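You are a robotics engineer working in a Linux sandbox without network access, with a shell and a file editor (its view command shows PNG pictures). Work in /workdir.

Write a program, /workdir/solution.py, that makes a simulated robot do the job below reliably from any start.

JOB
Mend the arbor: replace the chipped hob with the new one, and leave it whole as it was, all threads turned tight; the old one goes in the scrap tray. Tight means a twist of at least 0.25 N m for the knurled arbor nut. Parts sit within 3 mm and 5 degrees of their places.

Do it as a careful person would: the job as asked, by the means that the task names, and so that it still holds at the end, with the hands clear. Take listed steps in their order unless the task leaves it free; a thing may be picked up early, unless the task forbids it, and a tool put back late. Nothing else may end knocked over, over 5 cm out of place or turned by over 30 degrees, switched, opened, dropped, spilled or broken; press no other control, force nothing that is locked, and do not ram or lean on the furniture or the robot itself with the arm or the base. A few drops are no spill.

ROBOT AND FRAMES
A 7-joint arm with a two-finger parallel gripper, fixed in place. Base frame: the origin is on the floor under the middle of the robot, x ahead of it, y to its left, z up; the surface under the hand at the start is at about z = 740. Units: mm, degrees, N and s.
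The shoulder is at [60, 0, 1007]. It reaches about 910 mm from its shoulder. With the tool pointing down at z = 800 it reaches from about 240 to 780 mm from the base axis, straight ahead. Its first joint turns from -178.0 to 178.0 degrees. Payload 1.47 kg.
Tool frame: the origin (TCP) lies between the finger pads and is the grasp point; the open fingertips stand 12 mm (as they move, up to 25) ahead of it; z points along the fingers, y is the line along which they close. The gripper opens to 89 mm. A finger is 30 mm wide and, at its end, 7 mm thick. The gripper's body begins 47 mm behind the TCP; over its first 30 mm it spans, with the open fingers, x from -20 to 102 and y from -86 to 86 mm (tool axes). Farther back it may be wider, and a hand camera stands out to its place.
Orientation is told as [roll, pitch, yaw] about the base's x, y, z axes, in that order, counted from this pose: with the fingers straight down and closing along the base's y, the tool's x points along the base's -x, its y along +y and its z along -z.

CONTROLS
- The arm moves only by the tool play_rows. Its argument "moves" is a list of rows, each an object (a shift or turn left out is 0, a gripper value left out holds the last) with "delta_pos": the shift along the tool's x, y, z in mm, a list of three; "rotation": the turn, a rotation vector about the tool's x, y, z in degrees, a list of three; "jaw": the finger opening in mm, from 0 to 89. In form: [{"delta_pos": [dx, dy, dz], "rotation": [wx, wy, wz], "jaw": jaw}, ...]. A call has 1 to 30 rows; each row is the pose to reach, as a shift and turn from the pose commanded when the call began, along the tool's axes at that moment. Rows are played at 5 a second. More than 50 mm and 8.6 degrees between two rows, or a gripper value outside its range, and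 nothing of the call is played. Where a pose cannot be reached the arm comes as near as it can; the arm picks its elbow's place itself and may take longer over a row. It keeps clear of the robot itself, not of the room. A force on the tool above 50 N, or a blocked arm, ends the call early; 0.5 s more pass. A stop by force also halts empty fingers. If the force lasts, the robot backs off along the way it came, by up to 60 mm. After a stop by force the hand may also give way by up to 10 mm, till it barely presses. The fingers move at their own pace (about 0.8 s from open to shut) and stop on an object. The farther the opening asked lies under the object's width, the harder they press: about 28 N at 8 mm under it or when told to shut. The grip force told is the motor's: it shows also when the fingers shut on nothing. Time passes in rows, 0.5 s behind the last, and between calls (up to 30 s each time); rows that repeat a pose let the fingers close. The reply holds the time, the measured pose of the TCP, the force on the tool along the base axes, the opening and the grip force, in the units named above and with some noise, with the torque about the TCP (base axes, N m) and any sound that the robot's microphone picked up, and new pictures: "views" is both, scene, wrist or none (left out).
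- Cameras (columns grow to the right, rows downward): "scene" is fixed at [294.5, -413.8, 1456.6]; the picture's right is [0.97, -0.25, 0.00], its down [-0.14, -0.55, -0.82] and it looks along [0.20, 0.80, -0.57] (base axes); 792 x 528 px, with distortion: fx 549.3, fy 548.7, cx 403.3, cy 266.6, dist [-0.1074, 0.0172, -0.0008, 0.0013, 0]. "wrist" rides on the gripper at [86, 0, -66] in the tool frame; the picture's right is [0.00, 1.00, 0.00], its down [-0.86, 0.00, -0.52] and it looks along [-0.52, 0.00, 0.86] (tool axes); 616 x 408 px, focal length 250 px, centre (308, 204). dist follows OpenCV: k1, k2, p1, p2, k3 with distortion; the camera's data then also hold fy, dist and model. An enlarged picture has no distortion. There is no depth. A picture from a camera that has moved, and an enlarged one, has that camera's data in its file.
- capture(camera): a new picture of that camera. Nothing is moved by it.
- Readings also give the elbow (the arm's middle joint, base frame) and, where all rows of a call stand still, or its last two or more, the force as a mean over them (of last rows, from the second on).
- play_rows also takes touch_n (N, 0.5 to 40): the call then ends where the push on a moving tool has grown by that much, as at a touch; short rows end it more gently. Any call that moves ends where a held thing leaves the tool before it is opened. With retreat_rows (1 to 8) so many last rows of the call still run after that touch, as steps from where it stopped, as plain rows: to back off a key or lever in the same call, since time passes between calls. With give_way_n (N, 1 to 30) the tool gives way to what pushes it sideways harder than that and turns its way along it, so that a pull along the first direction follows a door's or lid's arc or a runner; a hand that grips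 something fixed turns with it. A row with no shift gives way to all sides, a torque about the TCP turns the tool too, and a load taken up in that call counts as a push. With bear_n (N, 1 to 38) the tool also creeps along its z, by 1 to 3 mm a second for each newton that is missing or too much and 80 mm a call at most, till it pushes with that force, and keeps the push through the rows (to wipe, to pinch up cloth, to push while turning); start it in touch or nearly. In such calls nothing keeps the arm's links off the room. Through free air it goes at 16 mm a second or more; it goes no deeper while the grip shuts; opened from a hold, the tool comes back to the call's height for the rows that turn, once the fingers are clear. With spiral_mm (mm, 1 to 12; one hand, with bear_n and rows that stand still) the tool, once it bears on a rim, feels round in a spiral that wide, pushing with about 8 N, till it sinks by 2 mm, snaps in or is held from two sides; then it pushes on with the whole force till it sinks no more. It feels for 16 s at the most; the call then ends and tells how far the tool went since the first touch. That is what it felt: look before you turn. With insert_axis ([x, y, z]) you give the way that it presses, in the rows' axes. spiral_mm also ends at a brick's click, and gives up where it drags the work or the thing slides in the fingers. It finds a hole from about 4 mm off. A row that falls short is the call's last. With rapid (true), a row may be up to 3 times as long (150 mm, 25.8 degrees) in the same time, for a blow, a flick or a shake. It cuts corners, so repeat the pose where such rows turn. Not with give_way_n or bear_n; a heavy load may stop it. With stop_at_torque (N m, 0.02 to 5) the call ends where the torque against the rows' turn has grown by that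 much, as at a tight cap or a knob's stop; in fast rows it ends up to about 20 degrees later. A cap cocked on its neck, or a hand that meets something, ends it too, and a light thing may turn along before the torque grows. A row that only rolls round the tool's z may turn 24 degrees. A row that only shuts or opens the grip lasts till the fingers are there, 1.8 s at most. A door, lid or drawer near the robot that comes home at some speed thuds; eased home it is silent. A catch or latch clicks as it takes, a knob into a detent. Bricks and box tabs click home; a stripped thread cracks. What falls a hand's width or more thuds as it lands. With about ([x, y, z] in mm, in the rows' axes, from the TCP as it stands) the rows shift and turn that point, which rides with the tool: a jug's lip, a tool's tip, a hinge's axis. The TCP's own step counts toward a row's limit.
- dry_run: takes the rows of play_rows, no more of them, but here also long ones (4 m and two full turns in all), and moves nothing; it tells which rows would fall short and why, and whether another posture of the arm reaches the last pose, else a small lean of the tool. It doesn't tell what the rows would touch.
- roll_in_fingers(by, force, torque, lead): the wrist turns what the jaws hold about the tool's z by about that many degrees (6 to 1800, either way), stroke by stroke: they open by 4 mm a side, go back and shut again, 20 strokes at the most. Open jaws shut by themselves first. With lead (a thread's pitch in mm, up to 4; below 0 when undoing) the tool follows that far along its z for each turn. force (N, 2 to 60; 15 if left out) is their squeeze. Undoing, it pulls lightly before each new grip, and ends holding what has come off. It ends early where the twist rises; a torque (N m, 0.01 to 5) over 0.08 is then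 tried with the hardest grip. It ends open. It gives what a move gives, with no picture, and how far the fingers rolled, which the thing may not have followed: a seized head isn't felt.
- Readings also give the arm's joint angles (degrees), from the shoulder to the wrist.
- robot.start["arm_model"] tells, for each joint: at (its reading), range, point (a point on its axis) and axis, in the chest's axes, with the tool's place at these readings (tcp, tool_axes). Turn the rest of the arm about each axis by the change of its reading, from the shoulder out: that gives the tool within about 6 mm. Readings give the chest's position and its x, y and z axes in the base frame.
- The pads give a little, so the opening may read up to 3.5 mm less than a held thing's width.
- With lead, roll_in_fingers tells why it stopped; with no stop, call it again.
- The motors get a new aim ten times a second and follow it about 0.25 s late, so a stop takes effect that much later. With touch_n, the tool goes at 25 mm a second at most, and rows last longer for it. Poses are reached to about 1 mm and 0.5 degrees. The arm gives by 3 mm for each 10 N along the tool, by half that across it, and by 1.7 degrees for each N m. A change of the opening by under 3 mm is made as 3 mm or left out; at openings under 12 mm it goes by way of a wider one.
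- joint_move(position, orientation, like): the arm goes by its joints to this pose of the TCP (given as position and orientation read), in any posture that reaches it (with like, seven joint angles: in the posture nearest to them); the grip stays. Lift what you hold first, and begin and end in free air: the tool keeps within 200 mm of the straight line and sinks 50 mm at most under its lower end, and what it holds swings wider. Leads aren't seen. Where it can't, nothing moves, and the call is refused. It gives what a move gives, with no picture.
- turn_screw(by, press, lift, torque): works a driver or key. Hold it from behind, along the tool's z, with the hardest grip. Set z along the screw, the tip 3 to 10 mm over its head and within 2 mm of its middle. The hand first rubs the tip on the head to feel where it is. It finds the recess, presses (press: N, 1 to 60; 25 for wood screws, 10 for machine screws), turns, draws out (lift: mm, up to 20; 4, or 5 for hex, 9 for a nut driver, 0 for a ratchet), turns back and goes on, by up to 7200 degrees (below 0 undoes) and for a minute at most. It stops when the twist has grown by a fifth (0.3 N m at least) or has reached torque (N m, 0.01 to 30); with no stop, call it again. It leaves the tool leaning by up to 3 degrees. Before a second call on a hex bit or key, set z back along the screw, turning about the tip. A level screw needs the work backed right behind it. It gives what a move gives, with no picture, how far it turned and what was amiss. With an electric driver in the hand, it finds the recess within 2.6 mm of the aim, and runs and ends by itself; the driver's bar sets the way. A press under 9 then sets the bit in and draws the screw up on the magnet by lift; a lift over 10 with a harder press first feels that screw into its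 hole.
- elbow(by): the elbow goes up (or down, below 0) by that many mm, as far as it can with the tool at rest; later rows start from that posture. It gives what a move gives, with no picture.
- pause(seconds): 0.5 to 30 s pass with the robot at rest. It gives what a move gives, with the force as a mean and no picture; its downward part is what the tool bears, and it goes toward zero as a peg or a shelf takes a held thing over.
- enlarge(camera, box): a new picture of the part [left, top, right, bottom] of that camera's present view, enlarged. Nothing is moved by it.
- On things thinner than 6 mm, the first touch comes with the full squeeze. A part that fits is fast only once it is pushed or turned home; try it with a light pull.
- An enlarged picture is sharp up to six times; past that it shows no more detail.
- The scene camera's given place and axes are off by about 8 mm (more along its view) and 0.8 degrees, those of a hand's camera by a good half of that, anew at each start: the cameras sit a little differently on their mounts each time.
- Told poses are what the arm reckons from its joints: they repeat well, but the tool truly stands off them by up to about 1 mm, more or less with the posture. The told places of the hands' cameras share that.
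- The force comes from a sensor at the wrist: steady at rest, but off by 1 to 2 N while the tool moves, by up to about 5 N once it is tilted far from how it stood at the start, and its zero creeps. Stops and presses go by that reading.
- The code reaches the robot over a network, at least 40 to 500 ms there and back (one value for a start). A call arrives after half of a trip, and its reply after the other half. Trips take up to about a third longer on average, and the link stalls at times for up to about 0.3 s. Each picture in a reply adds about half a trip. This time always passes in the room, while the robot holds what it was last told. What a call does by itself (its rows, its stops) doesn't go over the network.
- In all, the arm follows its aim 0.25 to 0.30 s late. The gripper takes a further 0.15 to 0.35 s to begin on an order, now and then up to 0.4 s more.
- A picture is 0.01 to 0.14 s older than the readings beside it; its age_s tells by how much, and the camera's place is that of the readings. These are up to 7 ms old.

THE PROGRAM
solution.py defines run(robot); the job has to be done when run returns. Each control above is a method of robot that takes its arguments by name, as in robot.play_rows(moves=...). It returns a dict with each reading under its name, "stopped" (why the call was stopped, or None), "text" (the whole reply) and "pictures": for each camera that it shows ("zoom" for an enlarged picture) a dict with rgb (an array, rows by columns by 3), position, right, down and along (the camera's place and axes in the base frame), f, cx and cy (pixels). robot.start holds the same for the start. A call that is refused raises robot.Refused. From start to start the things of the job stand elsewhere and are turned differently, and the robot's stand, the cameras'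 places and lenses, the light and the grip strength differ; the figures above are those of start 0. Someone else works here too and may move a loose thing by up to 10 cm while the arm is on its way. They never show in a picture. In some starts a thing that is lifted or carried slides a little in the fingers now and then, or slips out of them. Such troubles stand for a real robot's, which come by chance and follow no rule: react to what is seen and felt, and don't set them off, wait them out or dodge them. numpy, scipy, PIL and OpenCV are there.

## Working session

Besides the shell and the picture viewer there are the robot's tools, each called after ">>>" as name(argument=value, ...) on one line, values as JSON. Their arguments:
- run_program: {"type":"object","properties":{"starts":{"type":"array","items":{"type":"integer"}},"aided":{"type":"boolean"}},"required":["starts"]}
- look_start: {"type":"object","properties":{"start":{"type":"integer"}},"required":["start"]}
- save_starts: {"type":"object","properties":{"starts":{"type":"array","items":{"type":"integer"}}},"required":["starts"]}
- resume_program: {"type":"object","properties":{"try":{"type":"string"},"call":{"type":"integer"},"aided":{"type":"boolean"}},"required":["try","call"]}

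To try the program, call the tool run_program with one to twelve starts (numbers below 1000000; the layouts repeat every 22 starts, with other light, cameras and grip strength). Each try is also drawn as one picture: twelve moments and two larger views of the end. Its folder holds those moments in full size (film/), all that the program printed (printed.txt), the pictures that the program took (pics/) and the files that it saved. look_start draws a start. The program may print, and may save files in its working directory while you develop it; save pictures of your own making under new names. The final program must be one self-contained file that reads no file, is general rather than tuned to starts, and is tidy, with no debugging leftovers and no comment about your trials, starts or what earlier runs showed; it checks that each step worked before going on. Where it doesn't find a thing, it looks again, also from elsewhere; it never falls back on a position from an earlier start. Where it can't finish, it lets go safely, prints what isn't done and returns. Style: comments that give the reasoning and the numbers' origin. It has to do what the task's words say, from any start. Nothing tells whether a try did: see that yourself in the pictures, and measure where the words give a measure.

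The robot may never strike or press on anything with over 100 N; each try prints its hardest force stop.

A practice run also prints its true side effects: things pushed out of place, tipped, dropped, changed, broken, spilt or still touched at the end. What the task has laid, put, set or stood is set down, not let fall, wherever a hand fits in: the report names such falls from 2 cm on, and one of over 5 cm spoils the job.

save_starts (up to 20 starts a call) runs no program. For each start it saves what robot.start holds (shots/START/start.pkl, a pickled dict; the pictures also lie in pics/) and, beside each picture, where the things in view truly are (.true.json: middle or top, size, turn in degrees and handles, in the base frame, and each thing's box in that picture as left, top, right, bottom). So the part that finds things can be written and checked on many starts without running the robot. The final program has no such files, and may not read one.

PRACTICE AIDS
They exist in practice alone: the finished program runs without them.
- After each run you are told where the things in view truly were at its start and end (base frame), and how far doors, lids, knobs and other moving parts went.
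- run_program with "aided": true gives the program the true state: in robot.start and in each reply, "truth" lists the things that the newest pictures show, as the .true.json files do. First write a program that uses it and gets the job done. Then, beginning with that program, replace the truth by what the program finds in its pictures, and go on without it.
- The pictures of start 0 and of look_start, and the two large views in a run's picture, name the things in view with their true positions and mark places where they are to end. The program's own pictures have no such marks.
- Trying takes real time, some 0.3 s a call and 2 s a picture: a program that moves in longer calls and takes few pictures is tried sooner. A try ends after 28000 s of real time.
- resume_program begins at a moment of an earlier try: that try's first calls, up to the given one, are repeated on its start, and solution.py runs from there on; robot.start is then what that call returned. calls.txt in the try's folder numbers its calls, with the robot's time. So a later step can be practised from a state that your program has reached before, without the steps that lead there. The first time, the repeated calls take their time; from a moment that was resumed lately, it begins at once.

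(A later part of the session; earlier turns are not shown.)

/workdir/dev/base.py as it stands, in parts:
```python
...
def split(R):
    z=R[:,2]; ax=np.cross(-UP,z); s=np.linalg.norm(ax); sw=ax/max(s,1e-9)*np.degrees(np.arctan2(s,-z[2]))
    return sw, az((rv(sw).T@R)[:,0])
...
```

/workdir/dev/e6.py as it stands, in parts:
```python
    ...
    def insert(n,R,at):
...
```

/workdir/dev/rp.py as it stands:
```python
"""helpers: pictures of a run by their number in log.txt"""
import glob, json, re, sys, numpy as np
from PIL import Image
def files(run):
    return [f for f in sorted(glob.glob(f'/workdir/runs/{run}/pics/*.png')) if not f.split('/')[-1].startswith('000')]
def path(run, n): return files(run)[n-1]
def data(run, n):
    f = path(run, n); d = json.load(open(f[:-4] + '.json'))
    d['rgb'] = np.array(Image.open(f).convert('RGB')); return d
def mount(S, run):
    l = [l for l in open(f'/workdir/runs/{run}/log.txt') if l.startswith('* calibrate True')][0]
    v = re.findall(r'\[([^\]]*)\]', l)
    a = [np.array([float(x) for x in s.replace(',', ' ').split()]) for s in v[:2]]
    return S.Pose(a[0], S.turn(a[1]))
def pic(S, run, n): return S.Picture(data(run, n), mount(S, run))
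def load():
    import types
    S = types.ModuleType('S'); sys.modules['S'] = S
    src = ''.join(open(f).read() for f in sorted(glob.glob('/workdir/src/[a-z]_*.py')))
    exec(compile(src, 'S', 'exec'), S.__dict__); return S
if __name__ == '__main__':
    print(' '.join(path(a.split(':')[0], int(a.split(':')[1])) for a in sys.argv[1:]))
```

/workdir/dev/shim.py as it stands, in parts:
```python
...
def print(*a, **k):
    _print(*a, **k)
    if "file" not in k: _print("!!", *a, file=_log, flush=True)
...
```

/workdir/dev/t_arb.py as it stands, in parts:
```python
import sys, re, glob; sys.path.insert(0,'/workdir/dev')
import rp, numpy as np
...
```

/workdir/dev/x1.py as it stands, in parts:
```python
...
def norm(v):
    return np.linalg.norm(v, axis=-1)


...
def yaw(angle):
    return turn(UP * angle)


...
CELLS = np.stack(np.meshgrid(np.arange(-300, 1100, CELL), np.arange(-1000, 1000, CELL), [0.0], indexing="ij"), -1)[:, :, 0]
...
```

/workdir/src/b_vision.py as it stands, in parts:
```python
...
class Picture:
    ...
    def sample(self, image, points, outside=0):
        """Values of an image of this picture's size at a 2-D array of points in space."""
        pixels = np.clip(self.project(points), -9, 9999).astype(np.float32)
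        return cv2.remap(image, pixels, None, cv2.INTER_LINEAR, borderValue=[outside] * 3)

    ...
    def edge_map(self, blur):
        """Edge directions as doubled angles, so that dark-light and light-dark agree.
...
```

View /tmp/m.png

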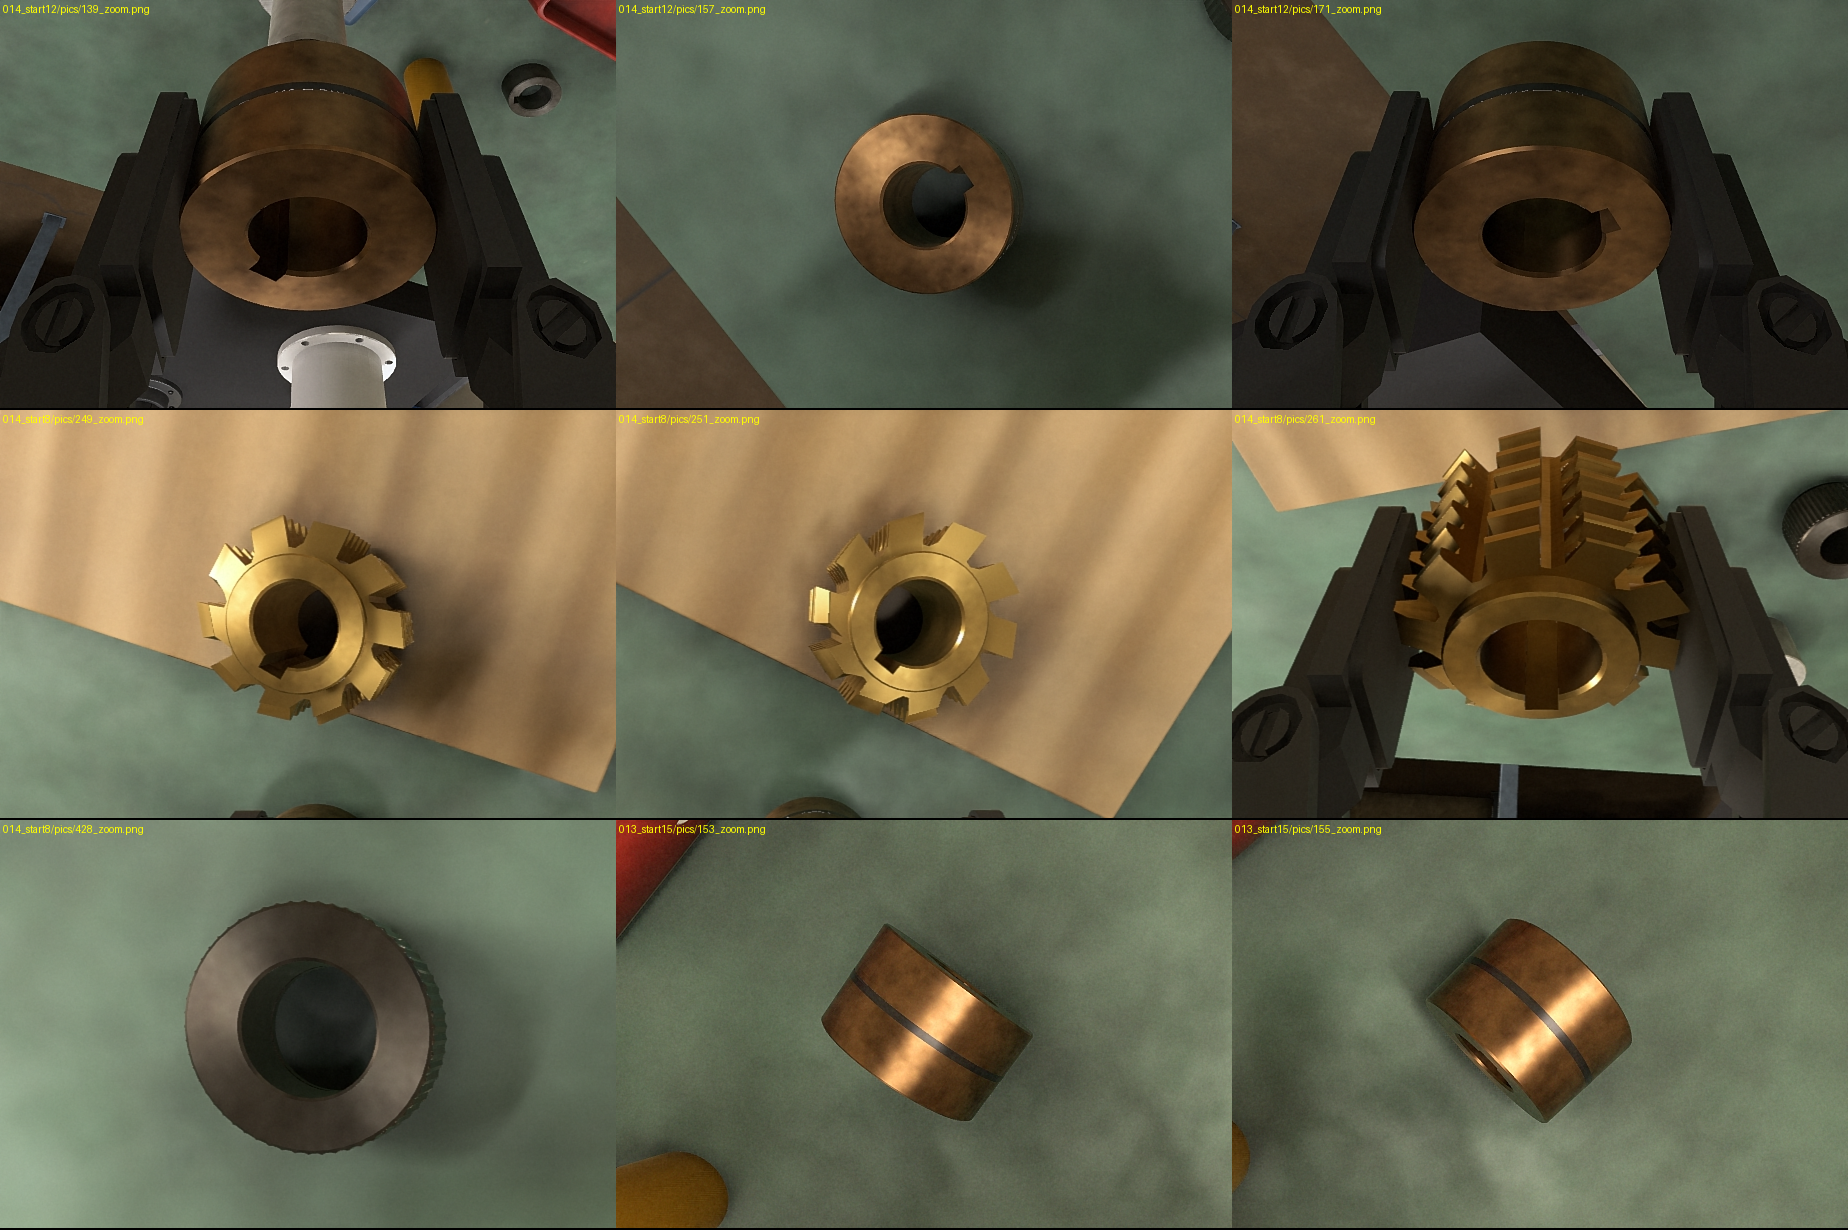

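```bash
cd /workdir; python3 - <<'EOF'
import glob,re,numpy as np
for f in sorted(glob.glob('runs/01[34]*/log.txt')):
    for l in open(f):
        if l.startswith('* load'):
            v=[np.array(x.split(),float) for x in re.findall(r'\[([-0-9. e]*)\]',l)]
            y=re.search(r'yaw(\S+)',l)
            if np.abs(v[0]).max()>1.8 or np.abs(v[1]).max()>2.5 or (len(v)>3 and np.abs(v[3]).max()>2.2) or ('nut' not in l and y and abs(float(y.group(1)))>2.2): print(f[5:-8],l[7:150].rstrip())
EOF
grep -n "in the fingers' way" -B9 runs/014_start15/log.txt | cut -c1-170;  grep -n "wriggle new hob" -B7 -A6 runs/014_start7/log.txt | cut -c1-170 | head -40
```

```text
013_start0 bush shift [ 0.1 -0.2  0.1] turn [ 0.  -0.   2.9] p[615.2 318.5 974.9] lean 0.4 err[-0.7  0.5 -0.1] yaw-1.3 tilt 0
013_start17 new hob shift [-3.6 -0.3 -0.5] turn [ 0.   9.  -1.6] p[311.8 489.6 853.8] lean 15.1 err[-2.2 -0.2 -1.5] yaw1.4 tilt 15
013_start3 chipped hob shift [-1.2 -0.7  2.7] turn [-0.9 -0.   0.8] p[479.2 274.  981.6] lean 0.1 err[ 0.1  1.  -2.4] yaw0.3 tilt 0
013_start6 new hob shift [ 0.1  0.1 -0.4] turn [-0.  -0.   2.2] p[193.1 490.1 854.8] lean 0.5 err[-0.8 -0.1 -0.2] yaw-2.8 tilt 1
013_start9 medium ring shift [ 0.2 -0.4  0.2] turn [-0.   0.   2.6] p[354.6 371.4 960.4] lean 0.0 err[-0.4  0.4  0.4] yaw-3.2 tilt 0
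014_start1 new hob shift [0. 0. 0.] turn [0. 0. 0.] p[ 617.3 -237.6  996.2] lean 0.3 err[-0.6 -2.5  0.2] yaw0.9 tilt 0
014_start10 long ring shift [0. 0. 0.] turn [0. 0. 0.] p[609.2  65.9 966.8] lean 0.0 err[-0.8 -0.1 30.8] yaw7.1 tilt 4
014_start10 long ring shift [1.2 0.6 0.1] turn [ 0.1 -3.4  6.7] p[609.5  65.3 966.4] lean 3.4 err[-0.2 -0.7  0.4] yaw0.4 tilt 3
014_start10 new hob shift [ 0.1  0.3 -0.3] turn [-0.  -0.   0.8] p[653.5 380.5 855.7] lean 0.4 err[-0.4 -0.4 -0.3] yaw2.4 tilt 0
014_start12 bush shift [ 0.1 -0.3  0.3] turn [-0.  -0.   4.9] p[540.6 237.9 974. ] lean 0.1 err[ 0.6 -0.1 -0. ] yaw-3.1 tilt 0
014_start13 new hob shift [-0.2  0.1 -0.3] turn [ 0.   0.  -2.7] p[481.4 205.6 855.1] lean 0.1 err[-0.6 -0.4 -0.9] yaw2.8 tilt 0
014_start14 bush shift [ 0.1 -0.   0.2] turn [ 0.  -0.   3.1] p[459.1 447.9 974.4] lean 0.1 err[ 0.1 -0.1 -0.6] yaw-2.5 tilt 0
014_start14 long ring shift [ 0.2 -0.1  0.3] turn [-0.   0.   2.6] p[459.4 447.7 966.6] lean 0.4 err[-0.6  0.7  0.6] yaw-2.7 tilt 0
014_start14 new hob shift [-3.6  0.2  1.3] turn [-0.1  2.5 -0. ] p[275.1 470.8 853.1] lean 2.4 err[0.5 0.5 0.1] yaw-0.2 tilt 2
014_start14 medium ring shift [-0.1 -0.2  0.5] turn [-0.   0.   2.4] p[360.8 292.7 839.4] lean 0.0 err[-0.2 -0.3  0.4] yaw-2.6 tilt 0
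014_start15 new hob shift [0.1 0.5 0.1] turn [ 1.4  0.  -1.3] p[ 400.4 -377.2  995.5] lean 0.2 err[0.4 0.8 0.5] yaw2.4 tilt 0
014_start4 long ring shift [ 0.1 -0.3  0.2] turn [0. 0. 2.] p[ 452.6 -255.6  836.8] lean 0.1 err[-0.4  1.4 -0.2] yaw-2.3 tilt 0
014_start8 chipped hob shift [ 1.9 -0.2  0.1] turn [-0.1  0.   0.1] p[630.4 275.6 984.7] lean 0.1 err[-0.6  1.6  0.7] yaw0.4 tilt 0
619-    find_notch [ 422.6 -151.2  756.3] lean0.0 yaw114.7 0.70
620-* inspect medium ring [ 424. -150.  762.] p[ 422.6 -151.2  756.3] lean 0.0 err[-1.4  0.8  0.3] yaw-0.3 tilt 0
621-* grip medium ring [array([-22.6, 392.8, 766.8,  -0. ,   0. ,   1.4]), array([-47.8, 507.5, 970.5,   0. ,  -0. ,   4.3])] 0.0
622-  .389 set_jaws<reach<pick  p[382.9 -96.7 843.8] F[ 0.6  0.7 -0.3] T[-0.11, 0.03, -0.05] 59.3 j[-10, -23, -8, 170, -11, 12, 7] t568 
623-  .390 fly<travel<reach  p[ 422.4 -151.9  844.6] F[0.  0.  0.4] T[0.01, -0.01, -0.01] 59.3 j[-7, -3, -15, 142, -1, 40, 0] t569 
624-  .391 fly<travel<reach  p[ 422.8 -151.1  830.1] F[0.3 0.1 0.6] T[-0.01, 0.04, -0.01] 59.3 j[-7, -1, -15, 143, 0, 37, -1] t570 
625-  .392 move<settle<reach  p[ 422.8 -151.1  830.2] F[0.2 0.  0.6] T[0.01, 0.02, -0.01] 59.3 j[-7, -1, -15, 143, 0, 37, -1] t571 
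626-  .393 feel<reach<pick touch=3 p[ 423.2 -151.   780.5] F[0.1 0.8 2.7] T[-0.05, 0.08, -0.03] 59.3 j[-7, 7, -14, 144, 3, 28, -3] t574 @ 12: touch
627-  .394 feel<reach<pick touch=3 p[ 422.4 -150.5  780.5] F[ 0.2 -0.3  0.5] T[0.06, 0.02, -0.02] 56.9 j[-7, 6, -14, 145, 3, 28, -3] t575 @ 2: touch
628:!! medium ring: something is in the fingers' way; looking again
438-    refine [398.5 373.  995.4] lean0.0 yaw-160.9 0.94
439-    refine [398.4 373.1 995.3] lean0.3 yaw-160.8 0.94
440-    find_notch [398.4 373.1 995.3] lean0.3 yaw-160.8 0.68
441-* load new hob shift [ 0.1  0.1 -0.1] turn [ 0.  0. -0.] p[398.4 373.1 995.3] lean 0.3 err[ 0.3 -1.  -0.7] yaw0.2 tilt 0
442-  .292 move<settle<put_on  p[396.3 370.4 978.1] F[ 0.1  0.2 -4.4] T[0.02, -0.01, 0.03] 53.2 j[84, -14, -31, 151, 31, -8, -37] t456 
443-  .293 feel<slide<put_on touch=5 p[396.9 370.6 956. ] F[ 0.   0.5 -4.4] T[-0.01, -0.03, -0.01] 53.2 j[102, -13, -49, 152, 27, -13, -35] t458 @ 6: touch
444-  .294 feel<slide<put_on touch=5 p[396.8 370.8 956. ] F[ 0.1  0.4 -4.9] T[0.04, -0.04, 0.01] 53.2 j[102, -13, -49, 152, 27, -13, -35] t459 @ 2: touch
445:* wriggle new hob -1 922.5
446-  .295 move<ease<wriggle  p[396.9 370.8 956.2] F[ 0.1  0.4 -4.7] T[0.02, -0.03, 0.01] 53.2 j[102, -13, -49, 152, 27, -13, -35] t460 
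447-  .296 move<wriggle<slide  p[396.9 370.8 952.6] F[ 2.1  1.4 -4.5] T[0.03, -0.07, -0.01] 53.2 j[106, -13, -53, 153, 25, -15, -34] t462 
448-* wriggle done True 919.1
449-  .297 feel<slide<put_on touch=5 p[396.8 370.7 948.1] F[ 1.   0.4 -5.6] T[0.09, -0.08, 0.03] 53.2 j[109, -13, -57, 153, 24, -15, -33] t463 @ 3: touch
450-  .298 feel<slide<put_on touch=5 p[396.8 370.8 948.1] F[ 0.2  0.3 -4.5] T[0.03, -0.05, 0.0] 53.2 j[109, -13, -56, 153, 24, -15, -32] t464 @ 2: touch
451:* wriggle new hob -1 914.6
452-  .299 move<ease<wriggle  p[396.8 370.8 948.2] F[ 0.1  0.1 -4.6] T[0.02, -0.03, 0.01] 53.2 j[109, -13, -56, 153, 24, -15, -32] t465 
453-  .300 move<wriggle<slide  p[396.9 370.6 946.4] F[-3.6 -3.8  3.1] T[-0.04, 0.02, 0.0] 53.2 j[111, -13, -59, 153, 23, -16, -32] t466 
454-  .301 move<wriggle<slide  p[396.8 370.7 946.2] F[-1.6 -3.2  1.5] T[0.07, -0.02, 0.08] 53.2 j[108, -11, -54, 153, 26, -17, -31] t467 
455-  .302 move<wriggle<slide  p[397.1 370.3 945.2] F[-0.9 -0.6 -0.2] T[0.12, -0.12, -0.09] 53.2 j[112, -15, -62, 153, 20, -15, -32] t468 
456-* wriggle done True 911.7
457-  .303 feel<slide<put_on touch=5 p[397.  370.4 944.9] F[ 1.7  1.9 -5. ] T[0.09, -0.11, -0.02] 53.2 j[112, -15, -62, 153, 19, -15, -32] t470 @ 2: touch
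458:* wriggle new hob -1 911.4
459-  .304 move<ease<wriggle  p[397.  370.4 944.9] F[ 0.6  0.7 -5.7] T[0.03, -0.08, -0.02] 53.2 j[112, -15, -62, 153, 20, -15, -32] t471 
460-  .305 move<wriggle<slide  p[396.9 370.4 944.2] F[-4.6 -4.5  4.3] T[0.09, 0.06, -0.24] 53.2 j[114, -15, -63, 153, 19, -16, -32] t472 
461-  .306 move<wriggle<slide  p[396.8 370.4 942.1] F[ 0.5 -0.8 -2.7] T[0.03, -0.06, 0.01] 53.2 j[113, -13, -61, 153, 21, -17, -30] t473 
462-* wriggle done True 908.6
463-  .307 feel<slide<put_on touch=5 p[396.6 370.5 939.7] F[ 0.3  0.7 -4.2] T[0.01, -0.05, 0.0] 53.2 j[114, -13, -63, 154, 20, -17, -30] t474 @ 2: touch
464-  .308 feel<slide<put_on touch=5 p[397.  370.5 850.8] F[-0.3 -0.5 -4.1] T[-0.02, 0.0, 0.01] 53.2 j[168, -26, -117, 153, 17, -37, -36] t479 @ 19: touch
```

```bash
cd /workdir; cat > dev/t_round.py <<'EOF'
import sys, re, glob; sys.path.insert(0,'/workdir/dev')
import rp, numpy as np, cv2
S = rp.load()
def roundness(picture, z, sigma=11):
    edges = picture.edge_map(0.8)
    size = (picture.camera.p[2]-z)/picture.focal[0]
    def near(image): return cv2.GaussianBlur(image,(0,0),sigma/size)
    return picture.sample(near(S.norm(edges)) - S.norm(near(edges)), S.CELLS + z*S.UP)
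ims=[]
for run,n in (('014_start11',35),('014_start12',42),('014_start1',56),('013_start15',24),('014_start8',34),('014_start4',35)):
    f=rp.files(run)
    while 'wrist' not in f[n-1]: n-=1
    pic=rp.pic(S,run,n)
    r=roundness(pic,765); top=pic.sample(np.exp(pic.log)-10,S.CELLS+765*S.UP)
    c=np.rint((pic.camera.p-S.CELLS[0,0])[:2]/4).astype(int); sl=np.s_[max(c[0]-100,0):c[0]+100, max(c[1]-110,0):c[1]+110]
    a=np.zeros((200,440,3),np.uint8); t=top[sl]; a[:t.shape[0],:t.shape[1]]=np.clip(t,0,255); a[:t.shape[0],220:220+t.shape[1]]=np.clip(r[sl]*700,0,255)[...,None]
    ims.append(cv2.resize(a,None,fx=2,fy=2)); print(run,r.max())
cv2.imwrite('/tmp/m.png',np.vstack([np.hstack(ims[i:i+2]) for i in (0,2,4)])[...,::-1])
EOF
python3 dev/t_round.py
```

```text
014_start11 0.33882147
014_start12 0.34601474
014_start1 0.35850412
013_start15 0.32483676
014_start8 0.3326843
014_start4 0.34946808
```

View /tmp/m.png

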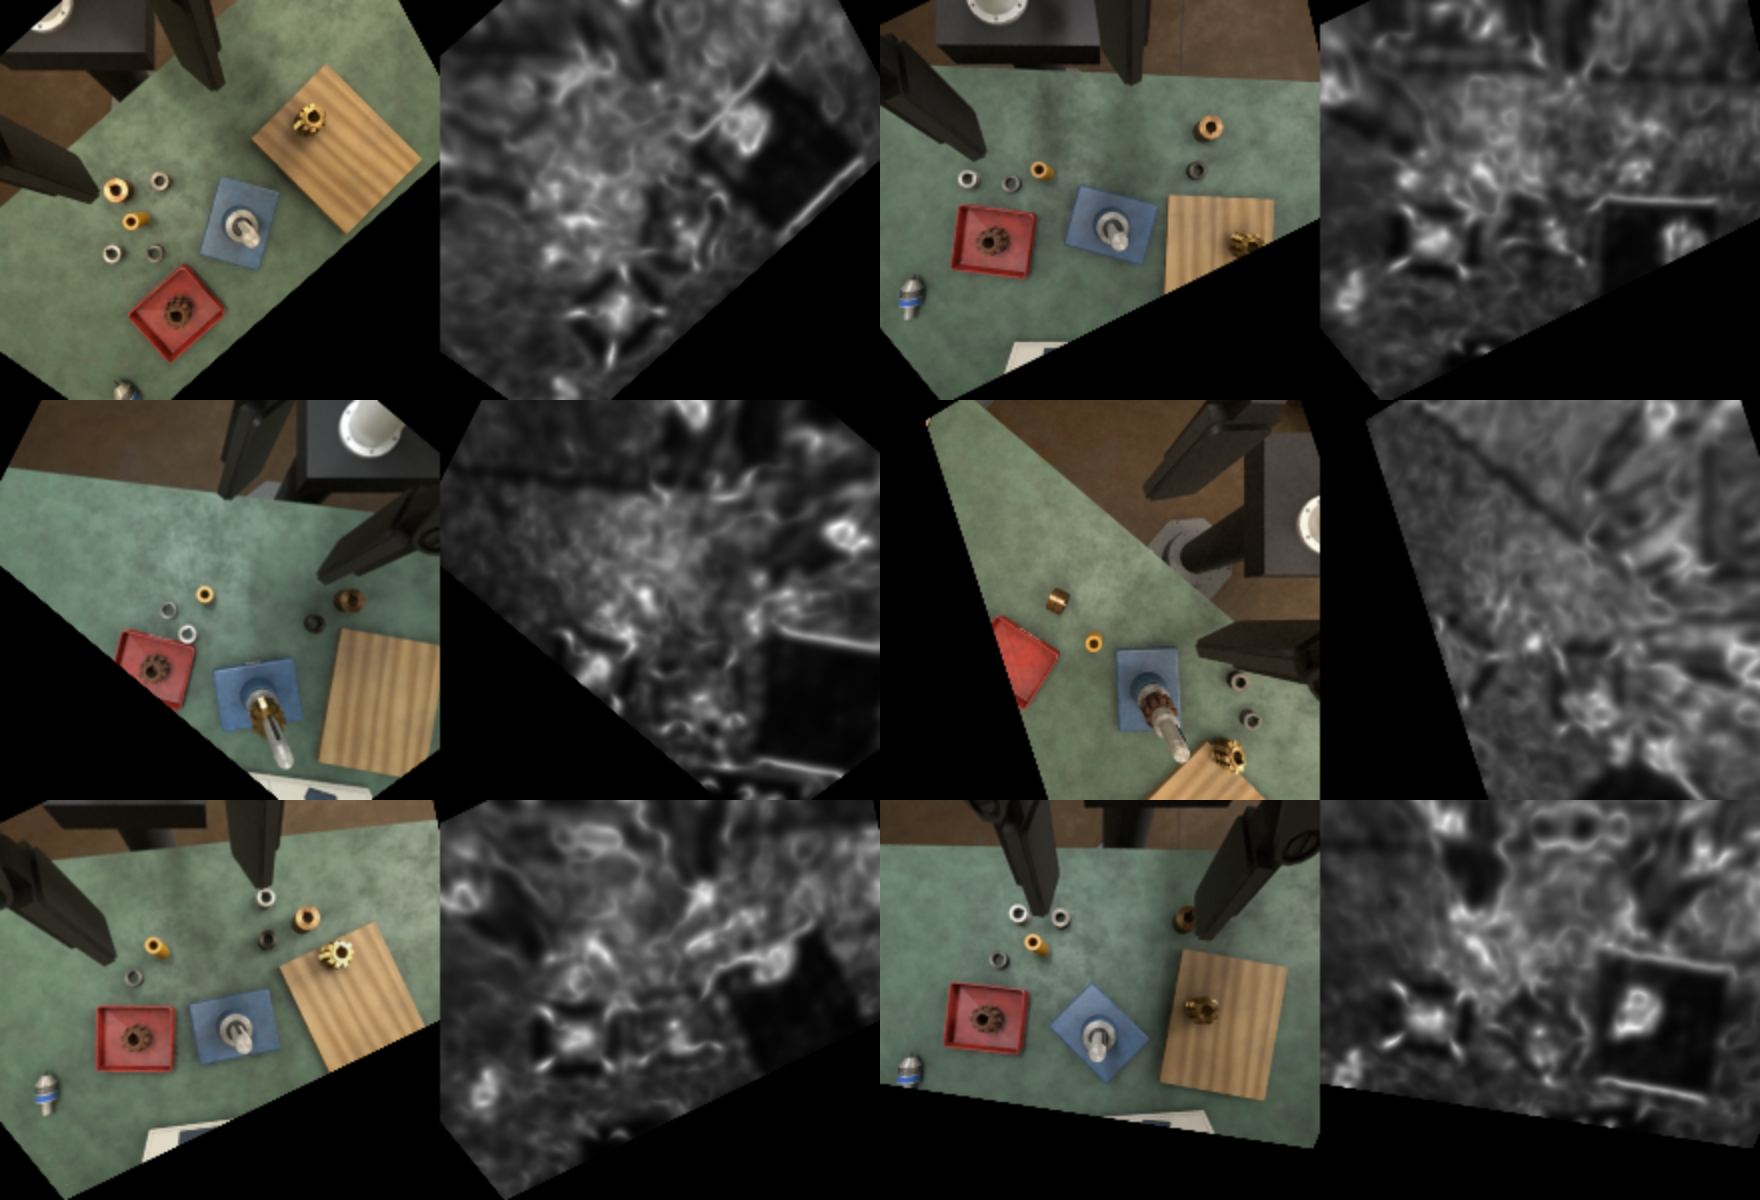

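```bash
cd /workdir; wc -l src/*.py; cat src/a_head.py src/b_vision.py
```

```text
  154 src/a_head.py
  201 src/b_vision.py
   83 src/c_colour.py
  243 src/d_arm.py
  305 src/e_scout.py
  311 src/f_job.py
 1297 total
"""Replace the chipped hob of the milling arbor.

From the top, the arbor carries a knurled nut, a medium ring, a bush, a long ring, the hob
and a short ring that can stay. All but the nut have a keyway for the shaft's long key.
The parts are taken off and parked on bare bench, the hobs are changed, and the stack is
rebuilt and screwed tight. Everything is located with the hand camera just before it is
touched, and every part is measured again in the fingers, where it may have slid.

Units are mm, degrees and N, in the base frame unless a comment says otherwise.
"""
from dataclasses import dataclass

import cv2
import numpy as np
from scipy.optimize import least_squares
from scipy.spatial.transform import Rotation

# ---------------------------------------------------------------- the work

TABLE = 740.0                # bench top, from the robot's description
CLUTTER = TABLE + 65         # over all loose things on the bench; the tallest is 60 high

# Sizes of the arbor and its parts, as measured with the hand camera and by touch.
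BASE_TOP = TABLE + 15        # the blue foot plate, 170 x 130
SHAFT_TOP = TABLE + 196      # end of the thread, 20 across with a 1 mm chamfer
KEY_TOP = TABLE + 174        # rounded end of the key, 5.8 wide, out to radius 13.8
CHAMFER = 0.6                # on the rims and bores of all parts
PITCH = 1.5                  # right-hand thread; the nut engages by about 7 mm
TRAY_FLOOR, TRAY_RIM = TABLE + 4, TABLE + 30    # the red tray, 150 x 130


@dataclass(frozen=True)
class Part:
    """A ring-shaped part. Its frame lies in the middle of its top face, x to the keyway."""
    name: str
    width: float             # between the jaws
    face: float              # radius of the turned rim (for a hob: of its hub)
    bore: float              # radius of the bore
    height: float
    seat: float              # height of its underside on the arbor
    hold: float              # height of the pads' middle over its underside
    mantle: float = 0        # how far down from the top it is a plain cylinder
    teeth: int = 0
    keyed: bool = True


# The fingertips reach 19 mm past the pads' middle, so a hold of 21 keeps them off whatever
# the part stands on. The long ring is held higher: it sits so deep on the shaft that the
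# palm would else meet the shaft's end.
NUT = Part("nut", 38, 19, 10.3, 20, TABLE + 186, 21, mantle=17, keyed=False)
MEDIUM_RING = Part("medium ring", 36, 18, 11.1, 16, TABLE + 170, 21.5, mantle=16)
BUSH = Part("bush", 48, 24, 11.1, 30, TABLE + 140, 24, mantle=30)
LONG_RING = Part("long ring", 36, 18, 11.1, 22, TABLE + 118, 30.5, mantle=22)
OLD_HOB = Part("chipped hob", 53, 18, 11.1, 40, TABLE + 78, 30, teeth=10)
NEW_HOB = Part("new hob", 53, 18, 11.1, 40, TABLE + 78, 30, teeth=10)
SPACERS = (MEDIUM_RING, BUSH, LONG_RING)        # from the top down

# The hob sits too deep for a grip from above. With the hand tilted by this much, the
# shaft passes between the palm and the camera.
HOB_TILT = 48.0


class Failure(Exception):
    """A step did not work and no remedy is left."""


class Mishap(Failure):
    """A step went wrong in a way that a new look and another try may mend."""


# ---------------------------------------------------------------- geometry

UP = np.array([0.0, 0.0, 1.0])
FLAT = np.array([1.0, 1.0, 0.0])
TOOL_DOWN = np.diag([-1.0, 1.0, -1.0])          # the tool's axes at orientation 0, 0, 0


def norm(v):
    return np.linalg.norm(v, axis=-1)


def wrap(angle):
    return (angle + 180) % 360 - 180


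def turn(vector):
    """Matrix of a rotation vector."""
    return Rotation.from_rotvec(vector, degrees=True).as_matrix()


def turn_vector(matrix):
    return Rotation.from_matrix(matrix).as_rotvec(degrees=True)


def yaw(angle):
    return turn(UP * angle)


def heading(angle):
    return yaw(angle)[:, 0]


def azimuth(v):
    return np.degrees(np.arctan2(v[1], v[0]))


def at_height(point, z):
    return np.array([point[0], point[1], z], float)


def hand_axes(direction, tilt=0.0):
    """Tool axes with the camera on the side of `direction` and the fingers tilted that way."""
    return yaw(direction) @ turn([0, -tilt, 0]) @ yaw(180) @ TOOL_DOWN


def grid(*axes):
    """All combinations of the given values, one to a row."""
    return np.stack(np.meshgrid(*axes, indexing="ij"), -1).reshape(-1, len(axes))


def span(half, step):
    count = int(np.ceil(half / step))
    return np.arange(-count, count + 1) * step


class Pose:
    """A place and a set of axes."""

    def __init__(self, p, axes=np.eye(3)):
        self.p, self.axes = np.array(p, float), axes

    def __matmul__(self, other):
        if isinstance(other, Pose):
            return Pose(self @ other.p, self.axes @ other.axes)
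        return self.p + np.asarray(other, float) @ self.axes.T

    def inverse(self):
        return Pose(-self.p @ self.axes, self.axes.T)

    def shifted(self, by):
        return Pose(self.p + by, self.axes)

    def at(self, z):
        return Pose(at_height(self.p, z), self.axes)

    def turned(self, vector, about):
        rotation = turn(vector)
        return Pose(about + rotation @ (self.p - about), rotation @ self.axes)

    @property
    def lean(self):
        return np.degrees(np.arccos(np.clip(self.axes[2, 2], -1, 1)))


# ---------------------------------------------------------------- pictures

class Picture:
    """A picture with its camera. `mount` corrects the told camera pose, in its own axes."""

    def __init__(self, data, mount=Pose([0, 0, 0])):
        self.told = Pose(data["position"], np.stack([data[k] for k in ("right", "down", "along")], 1))
        self.camera = self.told @ mount
        self.focal = np.array([data["f"], data.get("fy", data["f"])])
        self.centre = np.array([data["cx"], data["cy"]])
        self.distortion = data.get("dist")
        self.size = np.array(data["rgb"].shape[1::-1])
        # Logarithms make an edge in shadow count as much as one in full light.
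        self.log = np.log(cv2.GaussianBlur(data["rgb"].astype(np.float32), (0, 0), 0.7) + 10)
        self.edge_maps = {}

    def project(self, points):
        local = (points - self.camera.p) @ self.camera.axes
        xy = local[..., :2] / np.maximum(local[..., 2:], 1e-3)
        if self.distortion is not None:         # radial terms only; the others are tiny
            r2 = np.minimum((xy ** 2).sum(-1, keepdims=True), 1.5)
            xy = xy * (1 + self.distortion[0] * r2 + self.distortion[1] * r2 ** 2)
        return self.centre + self.focal * xy

    def sample(self, image, points, outside=0):
        """Values of an image of this picture's size at a 2-D array of points in space."""
        pixels = np.clip(self.project(points), -9, 9999).astype(np.float32)
        return cv2.remap(image, pixels, None, cv2.INTER_LINEAR, borderValue=[outside] * 3)

    def pixel_size(self, point):
        return ((point - self.camera.p) @ self.camera.axes[:, 2]) / self.focal[0]

    def edge_map(self, blur):
        """Edge directions as doubled angles, so that dark-light and light-dark agree.

        Each edge is scaled to a crest of about 1; steps of under 8 % fade out."""
        blur = round(max(blur, 0.6), 1)
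        if blur not in self.edge_maps:
            smooth = cv2.GaussianBlur(self.log, (0, 0), blur)
            gx, gy = cv2.Sobel(smooth, -1, 1, 0) / 8, cv2.Sobel(smooth, -1, 0, 1) / 8
            xx, yy, xy = (gx * gx).mean(2), (gy * gy).mean(2), (gx * gy).mean(2)
            window = np.ones((2 * int(1.5 * blur + 1) + 1,) * 2, np.uint8)
            crest = cv2.dilate(xx + yy, window) + (0.08 / (2.5 * np.hypot(blur, 1))) ** 2
            self.edge_maps[blur] = np.dstack([(xx - yy) / crest, 2 * xy / crest]).astype(np.float32)
        return self.edge_maps[blur]

    def normals(self, points, tangents):
        """Unit normals, in the picture, of curves in space."""
        along = self.project(points + 0.1 * tangents) - self.project(points)
        return along[..., ::-1] * [1, -1] / np.maximum(norm(along), 1e-9)[..., None]

    def match(self, curves, axes, places, blur):
        """How well the curves lie on edges (0 to 1) with their origin at each of the places."""
        points, tangents = curves[:, 0] @ axes.T, curves[:, 1] @ axes.T
        middle = places.mean(0)
        nx, ny = self.normals(middle + points, tangents).T
        wanted = np.stack([nx * nx - ny * ny, 2 * nx * ny], 1) / len(points)
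        edges = self.edge_map(blur / self.pixel_size(middle))
        return np.concatenate([
            np.tensordot(self.sample(edges, chunk[:, None] + points), wanted, 2)
            for chunk in np.array_split(places, len(places) // 5000 + 1)])

    def nearest_edges(self, curves, pose, reach):
        """For each curve point the edge near it: its pixel, and its normal times a weight."""
        points, tangents = pose @ curves[:, 0], curves[:, 1] @ pose.axes.T
        across = np.cross(tangents, pose.axes[:, 2])
        steps = span(reach + 0.5, 0.1)
        line = points[:, None] + steps[:, None] * across[:, None]
        profile = sum(self.sample(self.log, line + side * tangents[:, None]) for side in (-0.4, 0, 0.4)) / 3
        slope = norm(profile[:, 4:] - profile[:, :-4])
        before, here, after, steps = slope[:, :-2], slope[:, 1:-1], slope[:, 2:], steps[3:-3]
        merit = ((here >= before) & (here > after)) * np.minimum(here, 0.3) * np.exp(-0.5 * (steps / reach) ** 2)
        best = np.arange(len(points)), merit.argmax(1)
        bend = np.minimum(before[best] - 2 * here[best] + after[best], -1e-6)
        offset = steps[best[1]] + np.clip(0.05 * (before[best] - after[best]) / bend, -0.05, 0.05)
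        pixels = self.project(points + offset[:, None] * across)
        weight = np.minimum(merit[best] / 0.12, 1) * ((pixels > 12) & (pixels < self.size - 12)).all(1)
        return pixels, self.normals(points, tangents) * self.pixel_size(pose.p), weight


# Curves are arrays of (point, tangent) in the frame of a part.

def circle(radius, z=0.0, count=60):
    angle = (np.arange(count) + 0.5) * 2 * np.pi / count
    outward = np.stack([np.cos(angle), np.sin(angle), 0 * angle], 1)
    return np.stack([radius * outward + z * UP, np.cross(UP, outward)], 1)


def arc(radius, towards, half_angle):
    """The part of a chamfered rim that lies within that angle of a direction."""
    curves = circle(radius, -CHAMFER / 2, 120)
    return curves[curves[:, 0] @ towards > radius * np.cos(np.radians(half_angle))]


def notch(inner, outer, half_width, z=0.0):
    """The two flanks and the end of a keyway or key."""
    flanks = [[[x, y, z], [1, 0, 0]] for x in np.linspace(inner, outer - 0.4, 6) for y in (-half_width, half_width)]
    end = [[[outer, y, z], [0, 1, 0]] for y in np.linspace(-0.8, 0.8, 6) * half_width]
    return np.array(flanks + end, float)


KEYWAY = notch(11.6, 14.3, 3.1)
KEY = notch(11.6, 13.8, 2.9, KEY_TOP - 2 - SHAFT_TOP)       # widest 2 mm under its tip
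SHAFT_END = np.concatenate([circle(9), circle(10, -1)])


def face_rims(part):
    """The two rims of the top face, which show from every side."""
    return np.concatenate([circle(part.face - CHAMFER), circle(part.bore + CHAMFER)])


def visible_rims(part, eye, loose):
    """All rims that an eye at this point of the part's frame sees.

    The lower rims fix the part's lean, but only show if it is off the arbor (`loose`)."""
    def facing(curves, normal_out, normal_up):
        normal = normal_out * np.cross(curves[:, 1], UP) + normal_up * UP
        ray = eye - curves[:, 0]
        return curves[(normal * ray).sum(1) > 0.3 * norm(normal) * norm(ray)]

    rims = [face_rims(part), facing(circle(part.face, -CHAMFER), 1, 1), facing(circle(part.bore, -CHAMFER), -1, 1)]
    if loose:
        bottom = CHAMFER - part.height
        deep = circle(part.bore, bottom)
        at_mouth = deep[:, 0] + (eye - deep[:, 0]) * -bottom / max(eye[2] - bottom, 1)
        rims.append(deep[norm(at_mouth[:, :2]) < part.bore - 0.7])
        if part.mantle:
            rims.append(facing(circle(part.face, CHAMFER - part.mantle), 1, 0))
    return np.concatenate(rims)


def best_match(pictures, curves, orientations, places, blur):
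    """The best of all orientations at all places, as (pose, score)."""
    scores = np.array([np.mean([p.match(curves, axes, places, blur) for p in pictures], 0) for axes in orientations])
    i, j = np.unravel_index(scores.argmax(), scores.shape)
    return Pose(places[j], orientations[i]), scores[i, j]


def refine(pictures, curves_of, pose, freedom, axes=np.eye(3), reaches=(1.2, 0.7, 0.4, 0.3)):
    """Pull curves onto the nearest edges. Returns the pose and the share of points on edges.

    `curves_of(eye)` gives the curves seen from a point. `freedom` says how far the pose
    may well be off: three shifts and three turns along the given axes."""
    def moved(x):
        return pose.turned(axes @ x[3:], pose.p).shifted(axes @ x[:3])

    def gaps(x):
        now = moved(x)
        return np.concatenate([((p.project(now @ c[:, 0]) - pixels) * normals).sum(1)
                               for p, c, (pixels, normals, _) in zip(pictures, curves, edges)])

    x = np.zeros(6)
    for reach in reaches:
        curves = [curves_of(moved(x).inverse() @ p.camera.p) for p in pictures]
        edges = [p.nearest_edges(c, moved(x), reach) for p, c in zip(pictures, curves)]
        weight = np.concatenate([e[2] for e in edges])
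        # The arctangent keeps stray edges, such as those of shadows, from pulling hard.
        x = least_squares(lambda x: np.r_[weight * np.arctan(gaps(x) / (0.4 * reach)), 2 * x / freedom], x).x
    return moved(x), np.mean((np.abs(gaps(x)) < 0.2) & (weight > 0.3))


def fit_in_fingers(picture, part, hand, expected):
    """Pose of a held part, and the share of its rims that was seen.

    Between flat pads it can only slide along them and turn about the closing line."""
    def leaning(pose, half, step):
        return [turn(hand.axes[:, 1] * angle) @ pose.axes for angle in span(half, step)]

    def rims(eye):
        return visible_rims(part, eye, loose=True)

    slides = grid(span(10, 0.7), [0], span(14, 0.7)) @ hand.axes.T
    pose, _ = best_match([picture], rims(expected.inverse() @ picture.camera.p), leaning(expected, 21, 3),
                         expected.p + slides, 0.5)
    # The distance along the line of sight shows only in the size, so it needs a finer search.
    sight = (pose.p - picture.camera.p) / norm(pose.p - picture.camera.p)
    steps = grid(span(8, 0.8), span(1, 0.25), span(0.9, 0.3))
    slides = steps @ np.array([sight, np.cross(sight, hand.axes[:, 1]), hand.axes[:, 1]])
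    pose, _ = best_match([picture], rims(pose.inverse() @ picture.camera.p), leaning(pose, 6, 1.5),
                         pose.p + slides, 0.15)
    return refine([picture], rims, pose, [2, 1, 2, 0.3, 3, 0.3], hand.axes, reaches=(0.4, 0.3))


def find_notch(pictures, curves, pose, within=180):
    """Turn the pose about its z till the dark notch fits. Returns the pose and a score."""
    angles = span(within, 1.0)
    z = curves[0, 0, 2]
    probes = np.array([[[12.9, y + dy, z] for dy in (-0.4, 0, 0.4)] for y in (-4.6, -1.5, 1.5, 4.6)])
    scores = []
    for angle in angles:
        axes, merit = pose.axes @ yaw(angle), []
        for picture in pictures:
            left, inside_left, inside_right, right = picture.sample(picture.log, pose.p + probes @ axes.T).mean(1)
            contrast = min(norm(left - inside_left), norm(right - inside_right))
            merit.append(picture.match(curves, axes, pose.p[None], 0.3)[0] * (0.5 + min(contrast, 0.5)))
        scores.append(np.mean(merit))
    pose = Pose(pose.p, pose.axes @ yaw(angles[np.argmax(scores)]))
    pose, _ = refine(pictures, lambda eye: curves, pose, [1e-3] * 5 + [3], pose.axes)
    return pose, max(scores)
```

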